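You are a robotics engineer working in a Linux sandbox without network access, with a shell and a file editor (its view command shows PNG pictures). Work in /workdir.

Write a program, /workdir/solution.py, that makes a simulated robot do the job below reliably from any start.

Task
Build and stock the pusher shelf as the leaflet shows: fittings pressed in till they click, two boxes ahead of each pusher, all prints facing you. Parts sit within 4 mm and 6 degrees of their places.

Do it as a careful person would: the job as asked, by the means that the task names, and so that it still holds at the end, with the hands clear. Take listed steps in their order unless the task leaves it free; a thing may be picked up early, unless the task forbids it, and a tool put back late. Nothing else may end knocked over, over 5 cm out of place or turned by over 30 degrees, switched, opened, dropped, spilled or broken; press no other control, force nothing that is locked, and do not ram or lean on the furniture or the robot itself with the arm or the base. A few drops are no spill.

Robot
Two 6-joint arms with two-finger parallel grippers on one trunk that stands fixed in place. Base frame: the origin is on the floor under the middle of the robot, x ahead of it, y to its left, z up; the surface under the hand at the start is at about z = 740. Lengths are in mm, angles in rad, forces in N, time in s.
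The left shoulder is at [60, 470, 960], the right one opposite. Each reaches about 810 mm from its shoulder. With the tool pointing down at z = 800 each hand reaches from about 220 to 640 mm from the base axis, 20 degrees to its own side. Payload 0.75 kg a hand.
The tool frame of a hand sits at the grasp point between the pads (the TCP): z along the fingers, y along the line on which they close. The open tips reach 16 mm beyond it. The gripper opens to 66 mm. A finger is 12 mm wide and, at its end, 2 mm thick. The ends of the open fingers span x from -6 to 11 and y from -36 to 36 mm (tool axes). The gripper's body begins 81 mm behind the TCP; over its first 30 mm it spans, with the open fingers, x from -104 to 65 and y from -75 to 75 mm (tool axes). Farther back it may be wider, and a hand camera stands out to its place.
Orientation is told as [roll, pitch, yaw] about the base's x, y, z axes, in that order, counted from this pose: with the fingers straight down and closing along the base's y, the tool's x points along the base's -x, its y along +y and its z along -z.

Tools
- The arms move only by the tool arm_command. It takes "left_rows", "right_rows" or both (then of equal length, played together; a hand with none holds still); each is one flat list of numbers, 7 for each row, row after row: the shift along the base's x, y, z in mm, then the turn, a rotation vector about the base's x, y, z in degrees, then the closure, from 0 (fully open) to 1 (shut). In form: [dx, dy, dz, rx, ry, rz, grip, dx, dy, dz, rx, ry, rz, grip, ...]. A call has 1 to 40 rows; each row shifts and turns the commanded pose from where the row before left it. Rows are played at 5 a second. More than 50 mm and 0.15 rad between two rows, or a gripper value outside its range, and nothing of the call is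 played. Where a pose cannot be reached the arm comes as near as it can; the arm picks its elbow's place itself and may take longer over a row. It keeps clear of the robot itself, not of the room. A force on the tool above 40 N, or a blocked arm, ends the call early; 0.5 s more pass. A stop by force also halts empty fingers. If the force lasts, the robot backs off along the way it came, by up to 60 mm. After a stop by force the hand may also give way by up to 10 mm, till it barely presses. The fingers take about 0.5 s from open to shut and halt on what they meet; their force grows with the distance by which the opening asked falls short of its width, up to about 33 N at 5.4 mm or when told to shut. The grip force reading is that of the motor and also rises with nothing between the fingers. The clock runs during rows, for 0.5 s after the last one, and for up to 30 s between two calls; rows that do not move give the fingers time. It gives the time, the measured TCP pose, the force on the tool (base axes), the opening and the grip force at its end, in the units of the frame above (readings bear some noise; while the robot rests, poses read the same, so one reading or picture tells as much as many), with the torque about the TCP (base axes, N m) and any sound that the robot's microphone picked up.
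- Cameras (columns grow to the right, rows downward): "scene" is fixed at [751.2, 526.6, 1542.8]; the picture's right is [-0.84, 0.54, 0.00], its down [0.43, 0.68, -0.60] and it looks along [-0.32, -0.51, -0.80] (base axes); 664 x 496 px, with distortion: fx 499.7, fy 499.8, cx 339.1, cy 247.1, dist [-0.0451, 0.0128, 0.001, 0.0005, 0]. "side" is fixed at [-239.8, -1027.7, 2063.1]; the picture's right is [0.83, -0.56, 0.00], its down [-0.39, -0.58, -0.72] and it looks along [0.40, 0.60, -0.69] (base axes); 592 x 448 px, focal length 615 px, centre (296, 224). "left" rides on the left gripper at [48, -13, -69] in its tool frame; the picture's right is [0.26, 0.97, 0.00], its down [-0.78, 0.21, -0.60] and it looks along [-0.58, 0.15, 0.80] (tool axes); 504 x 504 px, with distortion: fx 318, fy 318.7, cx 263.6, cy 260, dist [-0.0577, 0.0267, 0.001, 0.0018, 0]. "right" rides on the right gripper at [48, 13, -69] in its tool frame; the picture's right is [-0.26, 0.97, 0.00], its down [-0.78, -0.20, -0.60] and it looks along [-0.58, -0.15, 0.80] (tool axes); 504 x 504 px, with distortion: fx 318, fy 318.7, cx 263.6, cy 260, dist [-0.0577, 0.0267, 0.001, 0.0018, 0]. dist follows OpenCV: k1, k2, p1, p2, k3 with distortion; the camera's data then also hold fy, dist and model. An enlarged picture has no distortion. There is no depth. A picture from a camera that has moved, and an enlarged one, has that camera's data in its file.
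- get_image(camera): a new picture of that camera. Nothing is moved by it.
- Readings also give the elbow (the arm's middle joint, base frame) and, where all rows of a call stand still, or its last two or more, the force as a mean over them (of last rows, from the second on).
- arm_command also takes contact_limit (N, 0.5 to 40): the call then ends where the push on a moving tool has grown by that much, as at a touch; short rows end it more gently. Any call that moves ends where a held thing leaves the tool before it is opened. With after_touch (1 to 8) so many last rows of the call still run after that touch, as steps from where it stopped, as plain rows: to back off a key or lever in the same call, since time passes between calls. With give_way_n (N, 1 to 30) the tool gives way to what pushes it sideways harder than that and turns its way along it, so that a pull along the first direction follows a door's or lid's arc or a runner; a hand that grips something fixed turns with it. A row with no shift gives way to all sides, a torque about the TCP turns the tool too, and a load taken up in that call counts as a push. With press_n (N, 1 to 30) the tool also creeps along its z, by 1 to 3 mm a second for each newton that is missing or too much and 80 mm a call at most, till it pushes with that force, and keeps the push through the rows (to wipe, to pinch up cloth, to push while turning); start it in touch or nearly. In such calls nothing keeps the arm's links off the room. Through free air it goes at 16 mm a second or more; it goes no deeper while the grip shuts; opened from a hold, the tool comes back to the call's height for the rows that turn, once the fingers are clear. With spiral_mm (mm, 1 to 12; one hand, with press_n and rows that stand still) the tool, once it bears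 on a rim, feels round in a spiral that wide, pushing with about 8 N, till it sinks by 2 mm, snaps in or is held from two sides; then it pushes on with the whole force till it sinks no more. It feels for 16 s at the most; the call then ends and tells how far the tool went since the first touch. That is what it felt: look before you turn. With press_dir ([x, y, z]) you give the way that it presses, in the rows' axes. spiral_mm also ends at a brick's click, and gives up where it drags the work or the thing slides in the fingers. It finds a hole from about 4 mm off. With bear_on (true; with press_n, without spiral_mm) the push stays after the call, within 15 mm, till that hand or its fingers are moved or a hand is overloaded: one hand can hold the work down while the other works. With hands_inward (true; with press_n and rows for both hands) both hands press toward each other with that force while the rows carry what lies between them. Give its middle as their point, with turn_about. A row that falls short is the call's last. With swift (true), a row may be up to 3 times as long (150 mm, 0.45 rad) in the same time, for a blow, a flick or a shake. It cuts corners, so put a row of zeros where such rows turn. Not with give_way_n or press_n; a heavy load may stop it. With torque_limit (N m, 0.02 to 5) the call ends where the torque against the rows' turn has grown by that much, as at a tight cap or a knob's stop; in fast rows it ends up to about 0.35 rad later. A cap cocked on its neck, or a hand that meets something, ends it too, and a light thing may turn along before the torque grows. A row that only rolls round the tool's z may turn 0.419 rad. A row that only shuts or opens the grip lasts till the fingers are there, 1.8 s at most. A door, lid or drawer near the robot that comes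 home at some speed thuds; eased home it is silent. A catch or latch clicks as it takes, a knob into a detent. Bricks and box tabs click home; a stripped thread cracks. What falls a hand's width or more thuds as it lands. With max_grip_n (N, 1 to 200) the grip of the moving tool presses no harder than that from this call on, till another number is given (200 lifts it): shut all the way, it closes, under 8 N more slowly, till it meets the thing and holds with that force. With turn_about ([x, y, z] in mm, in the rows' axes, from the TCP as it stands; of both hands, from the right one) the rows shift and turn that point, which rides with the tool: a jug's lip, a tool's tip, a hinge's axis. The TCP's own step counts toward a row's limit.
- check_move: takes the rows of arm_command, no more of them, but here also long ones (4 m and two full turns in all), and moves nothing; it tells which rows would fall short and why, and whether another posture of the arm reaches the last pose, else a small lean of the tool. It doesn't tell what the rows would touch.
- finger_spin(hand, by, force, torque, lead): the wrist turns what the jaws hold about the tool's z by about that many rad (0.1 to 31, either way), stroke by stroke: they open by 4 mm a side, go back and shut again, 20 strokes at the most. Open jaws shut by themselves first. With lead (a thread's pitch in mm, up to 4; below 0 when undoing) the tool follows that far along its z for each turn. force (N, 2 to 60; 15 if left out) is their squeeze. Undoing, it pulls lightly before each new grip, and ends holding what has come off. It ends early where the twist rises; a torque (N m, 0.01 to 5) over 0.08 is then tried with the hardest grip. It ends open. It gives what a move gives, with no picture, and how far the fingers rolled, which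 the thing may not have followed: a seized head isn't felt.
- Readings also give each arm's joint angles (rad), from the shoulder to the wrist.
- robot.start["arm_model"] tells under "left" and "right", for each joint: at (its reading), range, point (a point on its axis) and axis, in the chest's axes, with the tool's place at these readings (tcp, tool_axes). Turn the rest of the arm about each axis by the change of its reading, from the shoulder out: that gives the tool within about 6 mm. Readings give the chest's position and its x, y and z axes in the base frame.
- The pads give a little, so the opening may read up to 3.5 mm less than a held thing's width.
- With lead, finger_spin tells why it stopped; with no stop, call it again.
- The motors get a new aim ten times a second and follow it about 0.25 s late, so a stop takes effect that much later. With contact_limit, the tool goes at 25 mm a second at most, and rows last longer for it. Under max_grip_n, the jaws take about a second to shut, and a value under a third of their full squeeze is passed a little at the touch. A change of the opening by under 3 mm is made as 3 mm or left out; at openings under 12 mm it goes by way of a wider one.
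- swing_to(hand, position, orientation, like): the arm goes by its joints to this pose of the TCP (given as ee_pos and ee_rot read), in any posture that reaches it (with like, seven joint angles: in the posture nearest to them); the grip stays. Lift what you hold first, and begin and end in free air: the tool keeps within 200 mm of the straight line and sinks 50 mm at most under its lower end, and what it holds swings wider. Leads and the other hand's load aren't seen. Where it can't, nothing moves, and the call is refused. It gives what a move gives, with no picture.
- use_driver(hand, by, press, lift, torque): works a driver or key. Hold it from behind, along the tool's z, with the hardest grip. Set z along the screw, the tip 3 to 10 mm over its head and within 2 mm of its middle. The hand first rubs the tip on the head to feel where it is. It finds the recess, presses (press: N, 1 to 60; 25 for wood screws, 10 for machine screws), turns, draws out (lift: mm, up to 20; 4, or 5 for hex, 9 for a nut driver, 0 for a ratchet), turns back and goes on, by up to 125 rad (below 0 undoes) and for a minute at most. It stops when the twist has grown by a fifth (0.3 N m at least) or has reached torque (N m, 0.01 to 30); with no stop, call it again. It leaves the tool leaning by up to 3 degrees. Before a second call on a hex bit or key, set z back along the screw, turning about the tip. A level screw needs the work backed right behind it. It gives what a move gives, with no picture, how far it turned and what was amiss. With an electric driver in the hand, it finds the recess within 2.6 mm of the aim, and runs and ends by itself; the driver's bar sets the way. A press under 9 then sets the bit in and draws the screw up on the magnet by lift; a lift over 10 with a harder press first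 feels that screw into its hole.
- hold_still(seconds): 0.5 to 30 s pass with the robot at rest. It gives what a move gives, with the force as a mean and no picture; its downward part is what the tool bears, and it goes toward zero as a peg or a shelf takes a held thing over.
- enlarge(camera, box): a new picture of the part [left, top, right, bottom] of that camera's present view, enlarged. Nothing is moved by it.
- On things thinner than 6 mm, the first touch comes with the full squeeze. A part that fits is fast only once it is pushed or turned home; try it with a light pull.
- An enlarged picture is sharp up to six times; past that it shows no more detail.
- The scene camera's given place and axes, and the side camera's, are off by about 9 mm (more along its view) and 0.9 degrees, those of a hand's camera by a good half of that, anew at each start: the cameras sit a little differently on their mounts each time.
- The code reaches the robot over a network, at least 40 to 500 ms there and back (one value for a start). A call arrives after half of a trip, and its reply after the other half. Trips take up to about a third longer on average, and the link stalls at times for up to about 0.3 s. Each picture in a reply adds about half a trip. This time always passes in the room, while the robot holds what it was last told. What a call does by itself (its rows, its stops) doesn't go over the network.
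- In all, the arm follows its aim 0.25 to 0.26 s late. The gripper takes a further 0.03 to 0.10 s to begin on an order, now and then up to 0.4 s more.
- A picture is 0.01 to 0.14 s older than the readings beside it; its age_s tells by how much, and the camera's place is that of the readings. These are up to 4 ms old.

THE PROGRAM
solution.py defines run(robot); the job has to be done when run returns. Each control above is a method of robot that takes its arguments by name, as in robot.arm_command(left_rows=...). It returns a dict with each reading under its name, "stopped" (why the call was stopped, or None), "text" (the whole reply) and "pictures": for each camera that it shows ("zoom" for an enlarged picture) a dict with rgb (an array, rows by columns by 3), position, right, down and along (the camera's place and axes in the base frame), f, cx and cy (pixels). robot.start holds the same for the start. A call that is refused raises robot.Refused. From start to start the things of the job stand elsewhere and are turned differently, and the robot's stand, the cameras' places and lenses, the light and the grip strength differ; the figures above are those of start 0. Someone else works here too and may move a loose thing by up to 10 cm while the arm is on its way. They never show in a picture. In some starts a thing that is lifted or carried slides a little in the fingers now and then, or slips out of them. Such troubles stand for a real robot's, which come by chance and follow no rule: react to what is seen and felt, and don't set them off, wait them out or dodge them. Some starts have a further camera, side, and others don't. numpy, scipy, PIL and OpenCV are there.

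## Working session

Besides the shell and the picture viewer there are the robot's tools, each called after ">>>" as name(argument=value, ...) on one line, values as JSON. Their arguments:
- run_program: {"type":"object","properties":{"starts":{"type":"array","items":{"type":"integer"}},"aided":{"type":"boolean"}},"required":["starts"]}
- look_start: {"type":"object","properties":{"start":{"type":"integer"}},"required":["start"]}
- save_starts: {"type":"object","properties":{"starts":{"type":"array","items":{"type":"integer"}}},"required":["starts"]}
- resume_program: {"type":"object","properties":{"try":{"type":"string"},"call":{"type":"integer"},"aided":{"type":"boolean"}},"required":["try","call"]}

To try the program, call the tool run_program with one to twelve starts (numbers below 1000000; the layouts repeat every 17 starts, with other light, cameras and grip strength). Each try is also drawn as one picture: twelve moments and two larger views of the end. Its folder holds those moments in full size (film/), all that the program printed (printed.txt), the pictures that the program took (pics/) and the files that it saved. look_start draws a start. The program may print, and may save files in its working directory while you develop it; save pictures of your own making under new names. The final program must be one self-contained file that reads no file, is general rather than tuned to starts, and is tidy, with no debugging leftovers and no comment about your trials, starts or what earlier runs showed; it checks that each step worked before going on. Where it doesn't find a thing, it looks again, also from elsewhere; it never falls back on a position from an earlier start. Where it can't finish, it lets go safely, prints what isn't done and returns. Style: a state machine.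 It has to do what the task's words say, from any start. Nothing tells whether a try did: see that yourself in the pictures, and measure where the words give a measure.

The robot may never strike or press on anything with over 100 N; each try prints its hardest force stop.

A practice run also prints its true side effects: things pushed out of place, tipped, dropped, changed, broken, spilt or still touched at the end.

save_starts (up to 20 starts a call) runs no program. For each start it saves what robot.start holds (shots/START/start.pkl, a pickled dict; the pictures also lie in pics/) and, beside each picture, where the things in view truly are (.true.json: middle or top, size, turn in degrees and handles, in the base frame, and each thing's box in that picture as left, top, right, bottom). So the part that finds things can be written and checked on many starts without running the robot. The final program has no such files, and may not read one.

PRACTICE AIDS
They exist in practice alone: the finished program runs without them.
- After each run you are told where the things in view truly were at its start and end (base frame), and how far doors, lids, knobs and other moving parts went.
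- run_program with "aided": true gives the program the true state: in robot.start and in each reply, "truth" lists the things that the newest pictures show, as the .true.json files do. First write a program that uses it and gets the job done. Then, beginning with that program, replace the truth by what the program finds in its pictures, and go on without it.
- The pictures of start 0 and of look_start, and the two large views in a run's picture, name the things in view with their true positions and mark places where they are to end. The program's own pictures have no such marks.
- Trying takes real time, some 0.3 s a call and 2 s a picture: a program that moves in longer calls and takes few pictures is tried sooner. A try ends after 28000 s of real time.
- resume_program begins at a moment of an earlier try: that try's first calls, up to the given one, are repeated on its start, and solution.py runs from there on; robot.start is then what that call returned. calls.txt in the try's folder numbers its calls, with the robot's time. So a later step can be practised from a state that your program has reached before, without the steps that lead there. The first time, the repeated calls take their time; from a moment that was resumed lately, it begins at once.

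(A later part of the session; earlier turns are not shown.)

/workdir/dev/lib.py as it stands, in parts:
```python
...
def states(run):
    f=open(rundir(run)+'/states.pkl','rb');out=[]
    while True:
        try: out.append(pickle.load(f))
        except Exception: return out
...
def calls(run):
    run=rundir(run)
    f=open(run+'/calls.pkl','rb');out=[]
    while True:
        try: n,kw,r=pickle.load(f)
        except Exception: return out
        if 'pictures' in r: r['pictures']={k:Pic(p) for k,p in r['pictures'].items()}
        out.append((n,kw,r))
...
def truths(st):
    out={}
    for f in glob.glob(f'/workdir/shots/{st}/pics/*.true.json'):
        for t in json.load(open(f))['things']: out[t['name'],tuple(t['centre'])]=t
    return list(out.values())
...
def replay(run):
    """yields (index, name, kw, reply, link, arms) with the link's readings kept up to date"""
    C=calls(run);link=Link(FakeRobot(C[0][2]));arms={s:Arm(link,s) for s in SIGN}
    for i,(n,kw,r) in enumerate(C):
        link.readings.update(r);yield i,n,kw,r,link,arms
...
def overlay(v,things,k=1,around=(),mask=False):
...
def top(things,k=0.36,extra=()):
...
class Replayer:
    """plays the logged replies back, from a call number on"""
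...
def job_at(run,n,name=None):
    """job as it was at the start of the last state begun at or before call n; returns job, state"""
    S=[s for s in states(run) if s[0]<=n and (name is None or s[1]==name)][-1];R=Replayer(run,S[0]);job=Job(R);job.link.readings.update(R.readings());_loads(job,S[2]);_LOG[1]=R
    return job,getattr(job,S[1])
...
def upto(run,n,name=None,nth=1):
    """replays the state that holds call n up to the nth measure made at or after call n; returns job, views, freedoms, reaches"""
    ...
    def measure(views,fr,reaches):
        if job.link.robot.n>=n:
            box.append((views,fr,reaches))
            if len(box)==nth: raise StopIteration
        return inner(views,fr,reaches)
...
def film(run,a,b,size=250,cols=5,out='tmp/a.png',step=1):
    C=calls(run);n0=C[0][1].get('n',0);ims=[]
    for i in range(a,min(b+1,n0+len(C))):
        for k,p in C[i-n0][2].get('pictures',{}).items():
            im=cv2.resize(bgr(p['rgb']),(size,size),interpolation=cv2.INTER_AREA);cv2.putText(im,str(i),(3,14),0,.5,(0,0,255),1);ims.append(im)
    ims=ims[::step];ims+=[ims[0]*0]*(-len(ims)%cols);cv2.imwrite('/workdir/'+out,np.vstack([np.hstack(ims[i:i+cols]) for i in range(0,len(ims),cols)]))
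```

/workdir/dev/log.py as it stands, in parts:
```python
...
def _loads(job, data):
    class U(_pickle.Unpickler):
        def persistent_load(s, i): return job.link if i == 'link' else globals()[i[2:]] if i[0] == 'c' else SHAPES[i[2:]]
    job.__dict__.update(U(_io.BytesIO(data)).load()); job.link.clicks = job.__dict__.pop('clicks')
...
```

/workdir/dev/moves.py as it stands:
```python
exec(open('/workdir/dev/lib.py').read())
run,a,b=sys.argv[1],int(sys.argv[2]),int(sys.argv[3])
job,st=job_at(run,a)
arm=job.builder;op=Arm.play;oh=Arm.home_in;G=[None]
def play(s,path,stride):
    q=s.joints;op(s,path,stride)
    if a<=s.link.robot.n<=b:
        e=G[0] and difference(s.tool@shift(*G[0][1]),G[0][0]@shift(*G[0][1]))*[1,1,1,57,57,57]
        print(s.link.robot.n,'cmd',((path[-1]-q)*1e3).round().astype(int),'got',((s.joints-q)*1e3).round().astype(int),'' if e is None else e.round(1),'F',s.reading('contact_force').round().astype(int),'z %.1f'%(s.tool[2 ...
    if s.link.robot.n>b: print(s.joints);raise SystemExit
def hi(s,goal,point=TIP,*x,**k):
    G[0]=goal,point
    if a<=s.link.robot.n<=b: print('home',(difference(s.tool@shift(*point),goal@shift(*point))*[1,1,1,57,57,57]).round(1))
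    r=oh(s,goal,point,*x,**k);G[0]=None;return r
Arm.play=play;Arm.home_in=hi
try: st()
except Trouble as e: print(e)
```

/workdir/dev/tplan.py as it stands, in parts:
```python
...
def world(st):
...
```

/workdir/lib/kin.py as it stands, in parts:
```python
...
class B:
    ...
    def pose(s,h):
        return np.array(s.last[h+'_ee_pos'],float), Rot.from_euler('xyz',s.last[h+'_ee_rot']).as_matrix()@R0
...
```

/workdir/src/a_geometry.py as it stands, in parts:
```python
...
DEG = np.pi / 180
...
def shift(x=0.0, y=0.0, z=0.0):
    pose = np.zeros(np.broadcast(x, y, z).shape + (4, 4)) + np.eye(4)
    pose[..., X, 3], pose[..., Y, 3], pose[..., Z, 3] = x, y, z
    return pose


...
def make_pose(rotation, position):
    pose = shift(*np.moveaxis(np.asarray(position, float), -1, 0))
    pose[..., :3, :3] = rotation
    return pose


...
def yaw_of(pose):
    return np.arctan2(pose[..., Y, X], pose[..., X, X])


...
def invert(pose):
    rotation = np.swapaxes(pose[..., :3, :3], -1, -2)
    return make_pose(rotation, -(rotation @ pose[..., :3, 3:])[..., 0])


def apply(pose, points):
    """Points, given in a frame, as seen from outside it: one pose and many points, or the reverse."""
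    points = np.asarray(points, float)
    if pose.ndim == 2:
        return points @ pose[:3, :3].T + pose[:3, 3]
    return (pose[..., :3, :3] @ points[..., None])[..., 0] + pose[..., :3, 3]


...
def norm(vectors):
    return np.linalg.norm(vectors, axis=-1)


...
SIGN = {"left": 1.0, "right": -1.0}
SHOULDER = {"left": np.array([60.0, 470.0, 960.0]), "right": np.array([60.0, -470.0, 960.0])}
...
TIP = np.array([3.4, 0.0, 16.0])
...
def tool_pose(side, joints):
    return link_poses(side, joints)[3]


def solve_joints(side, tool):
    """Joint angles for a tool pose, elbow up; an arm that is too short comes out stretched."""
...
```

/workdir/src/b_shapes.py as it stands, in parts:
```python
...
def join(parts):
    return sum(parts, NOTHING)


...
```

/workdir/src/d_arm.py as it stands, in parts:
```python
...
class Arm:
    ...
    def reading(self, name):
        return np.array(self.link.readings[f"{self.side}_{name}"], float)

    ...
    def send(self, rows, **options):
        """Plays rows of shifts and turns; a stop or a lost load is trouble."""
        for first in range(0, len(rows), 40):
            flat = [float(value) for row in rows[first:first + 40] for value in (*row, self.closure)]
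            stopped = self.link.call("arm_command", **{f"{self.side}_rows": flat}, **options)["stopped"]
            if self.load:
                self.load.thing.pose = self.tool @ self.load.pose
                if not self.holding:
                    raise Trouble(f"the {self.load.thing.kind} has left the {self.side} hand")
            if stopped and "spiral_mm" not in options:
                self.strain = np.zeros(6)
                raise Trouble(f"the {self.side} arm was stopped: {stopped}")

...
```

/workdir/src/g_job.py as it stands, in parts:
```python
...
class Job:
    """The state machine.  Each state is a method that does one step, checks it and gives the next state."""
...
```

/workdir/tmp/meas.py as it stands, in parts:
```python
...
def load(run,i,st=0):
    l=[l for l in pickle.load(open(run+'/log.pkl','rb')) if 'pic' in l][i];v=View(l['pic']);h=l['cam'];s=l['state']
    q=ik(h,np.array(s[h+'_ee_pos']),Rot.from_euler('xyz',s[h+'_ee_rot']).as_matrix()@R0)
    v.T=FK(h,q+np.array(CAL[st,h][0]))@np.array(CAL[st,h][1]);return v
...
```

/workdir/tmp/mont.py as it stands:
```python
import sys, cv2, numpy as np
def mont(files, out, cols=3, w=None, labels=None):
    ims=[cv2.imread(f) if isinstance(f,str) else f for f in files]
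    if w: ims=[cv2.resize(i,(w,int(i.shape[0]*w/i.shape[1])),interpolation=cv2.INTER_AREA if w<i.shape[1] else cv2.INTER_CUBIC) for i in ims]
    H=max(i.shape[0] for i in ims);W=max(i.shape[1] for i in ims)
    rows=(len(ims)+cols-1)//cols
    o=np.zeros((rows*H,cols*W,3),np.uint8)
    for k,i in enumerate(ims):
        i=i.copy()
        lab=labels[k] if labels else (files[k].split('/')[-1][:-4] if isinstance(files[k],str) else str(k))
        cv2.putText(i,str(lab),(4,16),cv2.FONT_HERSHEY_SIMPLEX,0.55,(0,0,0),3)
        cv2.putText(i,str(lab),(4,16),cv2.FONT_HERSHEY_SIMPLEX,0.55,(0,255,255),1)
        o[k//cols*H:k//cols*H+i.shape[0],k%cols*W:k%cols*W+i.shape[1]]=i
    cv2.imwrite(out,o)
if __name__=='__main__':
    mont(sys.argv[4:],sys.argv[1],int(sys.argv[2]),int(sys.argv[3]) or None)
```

View /workdir/tmp/a.png

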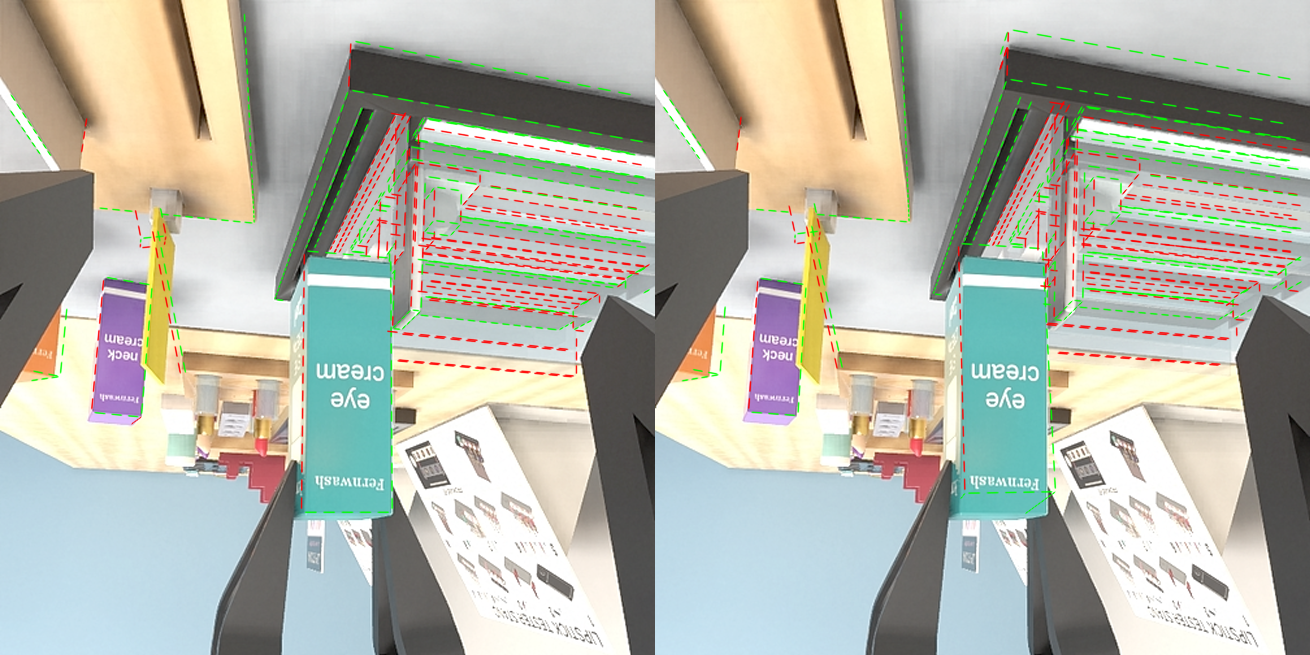

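```bash
cd /workdir && export OMP_NUM_THREADS=1 OPENBLAS_NUM_THREADS=1 && cat > dev/t9.py <<'E'
exec(open('/workdir/dev/lib.py').read())
D=[]
for run in sys.argv[1:]:
    for i,n,kw,r,link,arms in replay(run):
        if i==0: prev={s:a.joints for s,a in arms.items()};continue
        if n!='arm_command': continue
        s='left' if 'left_rows' in kw else 'right';a=arms[s];P=tool_pose(s,prev[s]);rows=np.reshape(kw[s+'_rows'],(-1,7));path=[prev[s]]
        for row in rows:
            P=make_pose(Rotation.from_rotvec(row[3:6]*DEG).as_matrix()@P[:3,:3],P[:3,3]+row[:3]);path.append(solve_joints(s,P))
        q=a.joints;D.append((run,s,i,prev[s],np.array(path),q,bool(r['stopped'] or 'press_n' in kw),a.reading('contact_force')));prev[s]=q
pickle.dump(D,open('tmp/mv.pkl','wb'))
E
python3 dev/t9.py 042_start{0,2,4}; cat > dev/t8.py <<'E'
exec(open('/workdir/dev/lib.py').read())
D=pickle.load(open('tmp/mv.pkl','rb'))
# reversal losses: previous move carried the joint > 15 mrad one way, this one > 45 mrad
for run in ('042_start0','042_start2','042_start4'):
  for side in SIGN:
    d=[x for x in D if x[0]==run and x[1]==side and abs(x[4][-1]-x[4][0]).max()>1e-5]
    out=[]
    for k in range(6):
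        R=[];S=[]
        for p,x in zip(d,d[1:]):
            c=x[4][-1]-x[4][0];g=x[5]-x[3];last=np.diff(p[4][:,k]);last=last[abs(last)>1e-5][-3:].sum()
            mono=abs(np.diff(x[4][:,k])).sum()<abs(c[k])*1.3
            if abs(c).max()<0.35 and mono and abs(g[k])>0.008 and abs(p[5]-p[3])[k]>0.012 and (p[5]-p[3])[k]*last>0 and not x[6] and abs(x[7][2])<12 and abs(p[7][2])<12:
                (R if last*c[k]<0 else S).append(((c-g)[k]*np.sign(c[k])*1e3,norm(tool_pose(side,x[5])[:2,3]-SHOULDER[side][:2])))
        f=lambda A:'%.0f/%.0f(%d)'%(np.median(A),1.48*np.median(abs(A-np.median(A))),len(A)) if len(A) else '-'
        R=np.array(R).reshape(-1,2);S=np.array(S).reshape(-1,2)
        out.append('q%d rev %s same %s'%(k,f(R[:,0]),f(S[:,0]))+(' near %s far %s'%(f(R[R[:,1]<480,0]),f(R[R[:,1]>540,0])) if k in(1,2) else ''))
    print(run,side,'\n   '+'\n   '.join(out))
E
python3 dev/t8.py | tr '\n' '|' | sed 's/|042/\n042/g;s/  */ /g'
```

```text
042_start0 left | q0 rev 2/4(2) same 1/9(2)| q1 rev 24/5(9) same -3/0(1) near - far 27/0(1)| q2 rev 17/6(5) same 4/4(2) near - far 20/0(1)| q3 rev 1/5(4) same -1/0(1)| q4 rev -5/4(3) same -3/12(2)| q5 rev 4/2(7) same -8/1(2)
042_start0 right | q0 rev 6/6(15) same 1/3(13)| q1 rev 34/5(34) same -2/5(43) near 32/6(3) far 35/6(25)| q2 rev 10/10(55) same -9/9(53) near 18/1(4) far 8/10(43)| q3 rev 2/3(65) same -2/5(31)| q4 rev -3/6(252) same -3/8(109)| q5 rev 6/4(83) same -5/5(23)
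042_start2 left | q0 rev 9/2(7) same 0/4(9)| q1 rev 25/3(19) same 1/6(26) near 26/2(12) far 23/1(4)| q2 rev 13/7(24) same -1/10(19) near 24/6(7) far 13/5(13)| q3 rev -0/4(24) same -3/4(16)| q4 rev -2/5(31) same -0/7(25)| q5 rev 6/8(22) same -2/3(11)
042_start2 right | q0 rev 4/4(19) same -1/3(18)| q1 rev 26/9(40) same -1/6(51) near 20/5(9) far 25/11(19)| q2 rev 7/8(58) same -7/9(49) near 13/0(3) far 7/9(37)| q3 rev 1/5(78) same -4/6(39)| q4 rev -1/4(91) same -2/7(61)| q5 rev 5/5(86) same -2/7(66)
042_start4 left | q0 rev 5/2(2) same 0/5(5)| q1 rev 27/4(6) same 3/3(9) near 23/8(2) far 25/0(1)| q2 rev 5/12(9) same -1/9(8) near - far 4/14(8)| q3 rev 4/5(8) same -4/5(5)| q4 rev -5/4(12) same -2/6(13)| q5 rev 6/6(13) same -5/2(6)
042_start4 right | q0 rev 7/2(11) same 1/4(19)| q1 rev 30/7(48) same -1/4(48) near 22/6(11) far 33/7(23)| q2 rev 9/8(59) same -5/8(39) near 14/2(5) far 8/6(31)| q3 rev 2/3(76) same -3/5(22)| q4 rev -0/5(92) same -3/7(76)| q5 rev 6/4(67) same -3/7(32)|
```

```bash
cd /workdir && export OMP_NUM_THREADS=1 OPENBLAS_NUM_THREADS=1 && python3 dev/brief.py 042_start2 1415 1640 1 | cut -c1-900 | head -5; python3 dev/brief.py 042_start4 994 1143 1 | cut -c1-900 | head -2; cat > dev/t8.py <<'E'
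exec(open('/workdir/dev/lib.py').read())
job,V,fr,re=upto('042_start2',1470);job.eyes.measure(V,fr,re);print(job.link.robot.n)
T=[job.world.deck,job.plan.thing];R=[t for t in job.world.things if t not in T]
a=np.hstack([overlay(v,T,0.9,R) for v in V]);b=top(job.world.things,0.4);b=np.vstack([b,np.zeros((a.shape[0]-b.shape[0],b.shape[1],3),np.uint8)])
cv2.imwrite('tmp/a.png',np.hstack([a,b]))
E
python3 dev/t8.py
```

```text
[1415 t=2277] reach strip price strip score 6 [(left, 3, 23), (right, 3, 45)] h0 h1
 1424:pick 1425 take width 1.8 tip [343 -51.5 773.3]
 1426:hand_over h0 h0 1434 take width 1.8 tip [384.8 -80.5 932.9]
 1436:insert S[9.6 -0.1 60.3 15.5 -0.4 -1.1] h7 S[2.1 -0.9 14.3 14.6 0.7 0.2] h7 S[1.5 3.8 11 17.6 -2.7 -1.3] h7 S[-1.3 -2.3 14.5 11.1 0.3 0.7] h6 S[-1.7 -1.7 13.9 11.5 0.5 0.4] P18@33.3 P26@32.6 S[-1.9 -2 6.1 12.5 1.3 1.9] h2 S[-1.1 -1.4 13.7 13.2 -0.3 -0.2] h7 S[0.8 -0.2 13.2 16.7 -0.5 -0.3] h4 S[-1 -3.5 18.8 7.8 -0.4 1.4] h7 S[2.2 2 10.8 12 -0.3 -0.5] P23@35.0 P30@34.7 S[-1.4 3.7 13.2 14.8 0.1 -0.1] h7 S[0.6 2.2 14.1 13 0.2 -0.2] h7 S[0.8 1.1 12.8 11.9 0.3 -0.4] h7 S[0.5 -1.8 12.4 13.5 -0.2 0.3] h7 S[0.4 -0.4 13.1 12.9 0 0] P14@26.8 P20@25.2 S[-0.3 1.1 0.1 13.2 -2.4 0.1] h7 S[-7.5 -0.9 15.3 13.8 4.3 0.4] h7 S[-0.2 5 20 14.7 -0.4 -2] h7 S[-0.7 0.7 14.5 12.8 2.1 -0.1] h1 S[-2.1 -0.1 14.9 13 1.2 -0.7] S[12.4 -13.3 12.7 12.4 4.7 0] h7 S[-3.6 -3.5 17.6 11.9 0.6 1.8] h7 S[-1 -3.3 11 12.8 -0.5 1.8] h7 !!insert the deck is not where it was

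 994:insert S[-3.3 2.8 50.1 -1.9 -0.1 -0.4] h2 S[-0.1 4.5 8.1 0.1 -0.1 0.6] h6 S[0.3 -0.1 8 0.3 0.2 0.2] P8@47.9 P11@47.3 P15@47.2 P19@47.3 P25@47.3 P29@47.4 P34@47.4 S[0.1 -4.6 3.1 -1.9 1.6 0.2] h7 S[-0.5 -2.8 4.5 -0.5 -0.7 0.3] h7 S[0.9 -0.2 8.2 0.1 0.2 0.1] h7 S[0 -0.4 8.7 0.1 0.3 0.3] P8@48.5 P11@46.5 P15@46.6 P19@46.6 P26@46.7 P26@46.8 P35@46.8 S[0.1 -4.4 2.8 -2 1.3 0.3] h7 S[-0.1 1.3 8.2 0.5 -0.8 0.2] h7 S[2.1 0.7 9.1 -0.4 0 -0.2] h7 S[1 1.3 7.7 -0.4 0.4 -0.1] h5 S[-0.3 -0.7 8.5 -1 0.3 -0.3] P8@48.7 P12@47.5 P16@46.7 P19@46.8 P25@46.8 P31@46.8 S[0.8 -4.3 6.5 -1.3 1.1 0.1] h7 S[-0.3 0.4 8.4 -0.2 0.1 -0.4] SNAP S[-0.3 5.6 0.3 0.5 0.3 0.2]
1471
```

View /workdir/tmp/a.png

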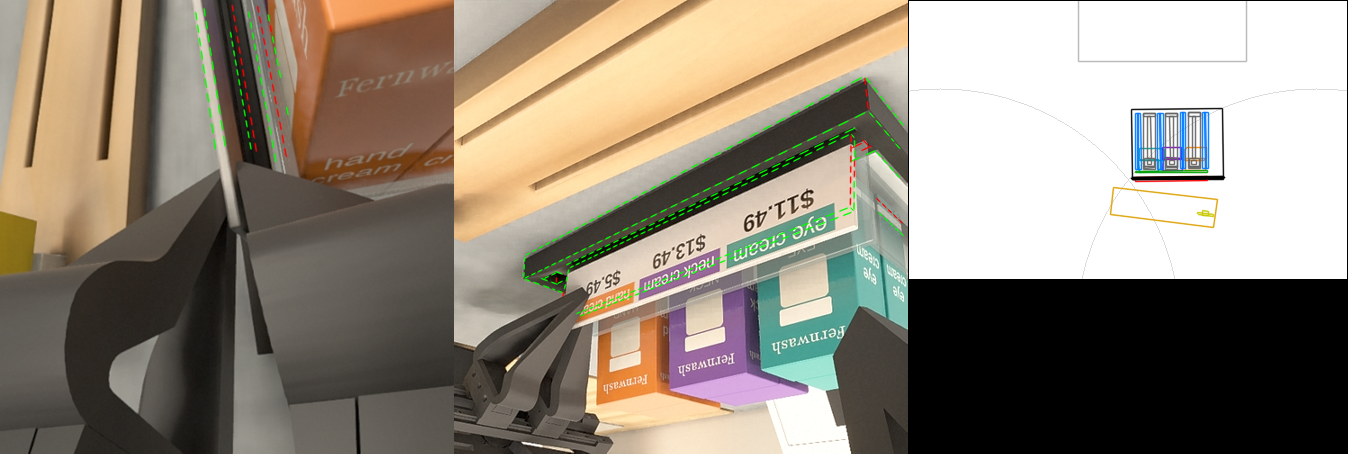

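```bash
cd /workdir && export OMP_NUM_THREADS=1 OPENBLAS_NUM_THREADS=1 && python3 -c "
exec(open('dev/lib.py').read())
for t in truths(0):
    if 'strip' in t['name'] or 'fence' in t['name']: print({k:v for k,v in t.items() if k!='box'})
"; python3 dev/brief.py 042_start0 2900 3200 1 | cut -c1-200 | tail -14; python3 dev/brief.py 042_start2 136 140 2 | cut -c1-200; python3 dev/moves.py 042_start0 3020 3040 2>&1| tail -3; ls runs/042_start2 | head -20; head -c 600 runs/042_start2/calls.txt
```

```text
{'name': 'price strip', 'centre': [288.0, -48.0, 764.0], 'size': [180.0, 3.0, 36.0], 'yaw': -84.0, 'tilt': 0, 'foot_top_z': [746.0, 782.0]}
{'name': 'front fence', 'centre': [328.0, -44.0, 771.0], 'size': [180.0, 4.0, 55.0], 'yaw': -84.0, 'tilt': 0, 'foot_top_z': [744.0, 799.0]}
[3059 t=4132] reach deck None score 18 [(right, 41, 8)] h2 h3
 3070:slide_deck !!slide_deck the right hand has missed the deck
 3071:recover
 3073:search
[3081 t=4172] reach deck None score 18 [(right, 41, 8)] h2 h1
 3090:slide_deck !!slide_deck the right hand has missed the deck
 3091:recover
 3093:search
[3101 t=4212] reach deck None score 18 [(right, 41, 8)] h1 h1
 3109:slide_deck !!slide_deck the right hand has missed the deck
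 3110:recover
 3112:park
 3113:report
END 3113 4238.4

   try 85 [-1.3 -0.7 0] try 85 [4.9 -10.4 0] try 85 [-7.6 9.1 0] 136 measure de85 st53 fe58 st54 d=[0.2 -0.2 0 0 0 0] drift [0 1 1 0 1 1] 0.1s
[136 t=264] reach deck None score 7 [(right, 41, 0)]
   try 81 [1.5 0.9 0] try 81 [7.8 -8.8 0] try 64 [-0.5 4.7 0] 139 measure de81 tr60 d=[-0.2 0.4 0 0 0 -0.1] drift [0 1 1 1 2 1] 0.1s !!reach the right arm cannot reach that far
 139:recover
 140:search
3023 cmd [  1 -11   1   0   6   3] got [ 1  1 -2 -1  6 -1]  F [ 1 -2  4] z 28.7
3026 cmd [  0 -28  -7   4  22  -8] got [11 -2  0  9 24 -3]  F [ 1  1 -1] z 29.5
the middle track does not go in
calls.pkl
calls.txt
film
film.png
log.txt
pics
printed.txt
solution.py
states.pkl
1 1.9 s arm_command
2 3.3 s arm_command
3 6.3 s arm_command
4 8.5 s arm_command
5 11.6 s arm_command
6 12.7 s arm_command
7 13.0 s get_image
8 14.4 s arm_command
9 14.7 s get_image
10 17.9 s arm_command
11 19.1 s arm_command
12 19.4 s get_image
13 20.8 s arm_command
14 21.1 s get_image
15 22.7 s arm_command
16 26.3 s arm_command
17 26.6 s get_image
18 29.0 s arm_command
19 29.3 s get_image
20 32.1 s arm_command
21 32.4 s get_image
22 34.9 s arm_command
23 35.2 s get_image
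24 38.8 s arm_command
25 39.1 s get_image
26 41.5 s arm_command
27 41.8 s get_image
28 47.4 s arm_command
29 47.7 s get_ima
```

```bash
cd /workdir && export OMP_NUM_THREADS=1 OPENBLAS_NUM_THREADS=1 && cat > dev/t8.py <<'E'
exec(open('/workdir/dev/lib.py').read())
C=calls('042_start0')
for n in (3070,3071,3090,3091,3110): print(n,C[n][2].get('right_width'),C[n][2].get('right_contact_force'))
job,st=job_at('042_start0',3070,'slide_deck');g=job.plan.legs[0].grip;print(apply(g.pose,TIP),apply(invert(job.world.deck.pose)@job.builder.tool,TIP),[(t.kind,s[:3,3]) for t,s in job.world.seats.items()])
job,st=job_at('042_start2',136,'reach');g=job.plan.legs[0].grip;P=job.world.deck.pose@g.pose;print(solve_joints('right',P),solve_joints('right',shift(z=70)@P))
try: st()
except Trouble as e: print(job.builder.joints,solve_joints('right',shift(z=22)@job.world.deck.pose@g.pose))
L=pickle.load(open('runs/004_start0/log.pkl','rb'));print(type(L),len(L))
E
python3 dev/t8.py; ls runs/042_start2/pics | wc -l; du -sh runs/042_start2/*; ls pics tmp/*.png
```

```text
3070 52.3 [-4.9, -6.7, 5.5]
3071 25.0 [-4.1, -4.4, 1.5]
3090 52.1 [-5.5, -5.6, 1.7]
3091 25.0 [-3.5, -2.2, 1.2]
3110 25.0 [1.4, 2.9, 2.8]
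[-14.1   0.   12.4] [-13.8   0.1  12.5] [('track', array([42. ,  8.1, 11. ]))]
[0.7 1.1 0.7 0.  1.3 1.7] [0.7 1.  0.7 0.  1.5 1.7]
[0.7 1.2 0.3 0.  1.8 0.3] [0.7 1.1 0.7 0.  1.4 1.7]
<class 'list'> 37
744
117M	runs/042_start2/calls.pkl
40K	runs/042_start2/calls.txt
2.8M	runs/042_start2/film
1.3M	runs/042_start2/film.png
76K	runs/042_start2/log.txt
110M	runs/042_start2/pics
4.0K	runs/042_start2/printed.txt
116K	runs/042_start2/solution.py
2.0M	runs/042_start2/states.pkl
tmp/a.png
tmp/b.png
tmp/c.png
tmp/d.png

pics:
```

```bash
cd /workdir && export OMP_NUM_THREADS=1 OPENBLAS_NUM_THREADS=1 && cat > dev/t8.py <<'E'
exec(open('/workdir/dev/lib.py').read())
job=Job(Replayer('042_start0'));last=None
for n,name,d in states('042_start0'):
    _loads(job,d)
    if job.world.deck is not None:
        p=job.world.deck.pose
        if last is None or norm(p[:2,3]-last)>9: print(n,name,p[:2,3],round(yaw_of(p)/DEG),end=' | ');last=p[:2,3]
C=calls('042_start0')
for n in (3069,3070,3071): print(n,C[n][1],C[n][2]['time'],C[n][2].get('right_width'),C[n][2].get('right_finger_force'),C[n][2]['stopped'])
film('042_start0',3060,3069,size=400,cols=2)
E
python3 dev/t8.py; python3 dev/brief.py 042_start0 3059 3070 2 | cut -c1-250
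```

```text
64 choose [497.  -26.4] -90 | 144 choose [472.  -72.4] -89 | 759 recover [460.4 -83.6] -88 | 1404 choose [ 505.9 -108.6] -91 | 1738 recover [493.4 -95.3] -88 | 2109 recover [494.9 -79.1] -88 | 2265 recover [498.2 -89.4] -88 | 2326 choose [490.3 -97.9] -87 | 3026 recover [482.5 -52.2] -85 | 3101 choose [478.7 -63.5] -85 | 3069 {'right_rows': [1.8109949820908469, -0.01902832424374168, 0.26323097274780594, 0.10515633958311951, -0.5197797921220891, -0.7610356017330243, 0.21212121212121215, 0.0, 0.0, 0.0, 0.0, 0.0, 0.0, 0.21212121212121215]} 4148.6 51.9 0.1 None
3070 {'right_rows': [1.8079571706423962, 1.6617682222385426, 0.2735985594684962, 0.493329890071411, -0.5233633310844662, -0.08118010565882947, 0.21212121212121215, 0.0, 0.0, 0.0, 0.0, 0.0, 0.0, 0.21212121212121215]} 4149.7 52.3 0.4 None
3071 {'right_rows': [0.0, 0.0, 0.0, 0.0, 0.0, 0.0, 1.0]} 4150.9 25.0 33.1 None

   3059 measure de44 st60 fe64 fl70 di68 di65 tr29 d=[-0.8 -3 0 0 0 0.1] drift [1 1 -1 -2 2 5] [1 1 -1 -2 2 5] [1 1 -1 -2 2 5] 0.2s
   3059 measure tr54 te25 tr53 d=[-9.9 1.4 0 0 0 -0.9] drift [-1 2 0 -1 -3 0] [-1 2 0 -1 -3 0] 0.0s
[3059 t=4132] reach deck None score 18 [(right, 41, 8)]
   try 53 [1.4 0.6 0] try 35 [5.7 2.9 0] try 53 [-10.5 -0.7 0] 3062 measure de54 st40 fe62 tr47 d=[-1.4 -0.1 0 0 0 0] drift [0 3 1 -1 -2 1] 0.1s
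   3064 measure de61 st46 fe26 d=[-0.3 0.5 0 0 0 0.1] drift [0 2 1 1 -2 0] 0.1s h2[0.8 2.7 1.7] h3[-0.1 0.3 -0.1]
 3070:slide_deck !!slide_deck the right hand has missed the deck
```

View /workdir/tmp/a.png

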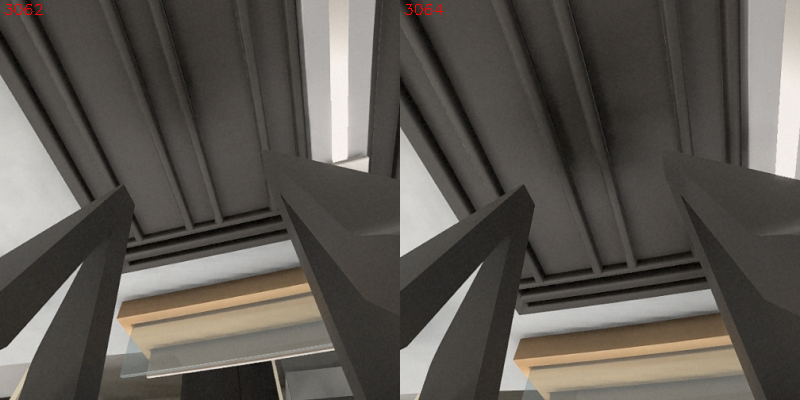

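```bash
cd /workdir; ls; wc -l src/*; cat build.py; cat dev/ed.py
```

```text
build.py
dev
lib
mk.sh
pics
runs
shots
solution.py
src
start0
tmp
   158 src/a_geometry.py
   295 src/b_shapes.py
   430 src/c_vision.py
   180 src/d_arm.py
   421 src/e_plan.py
   164 src/f_eyes.py
   448 src/g_job.py
  2096 total
#!/usr/bin/env python3
"""build.py final | dev [extra.py] | resume RUN CALL [extra.py]"""
import sys,glob,pickle,base64,zlib
src=''.join(open(f).read() for f in sorted(glob.glob('/workdir/src/*.py')));a=sys.argv[1:]
if a[0]!='final':
    src+=open('/workdir/dev/log.py').read()
    if a[0]=='resume':
        exec(open('/workdir/dev/lib.py').read());run=rundir(a[1]);n=int(a[2]);C=calls(run);n0=C[0][1].get('n',0)
        S=[s for s in states(run) if s[0]==n];S=S[0] if len(a)<4 or a[3].endswith('.py') else [s for s in S if s[1]==a[3]][0]
        rd={}
        for c in C[:n-n0+1]: rd.update({k:v for k,v in c[2].items() if k!='pictures'})
        start=first_start(run);start={'pictures':{k:dict(p,rgb=np.zeros(p['rgb'].shape,np.uint8)) for k,p in start['pictures'].items()}}
        src+='\nimport zlib as _z\n_RESUME=_pickle.loads(_z.decompress(_b64.b64decode(%r)))\n'%base64.b64encode(zlib.compress(pickle.dumps((*S,start,rd))))
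        print('resume',run,S[:2])
    if a[-1].endswith('.py'): src+='\n'+open(a[-1]).read()
open('/workdir/solution.py','w').write(src)
def sub(f,a,b,end=None):
    import glob
    f=glob.glob('/workdir/src/'+f+'*')[0] if len(f)==1 else f
    s=open(f).read()
    if end: i=s.index(a);a=s[i:s.index(end,i+1)]
    assert s.count(a)==1,(f,a[:60],s.count(a));open(f,'w').write(s.replace(a,b))
```

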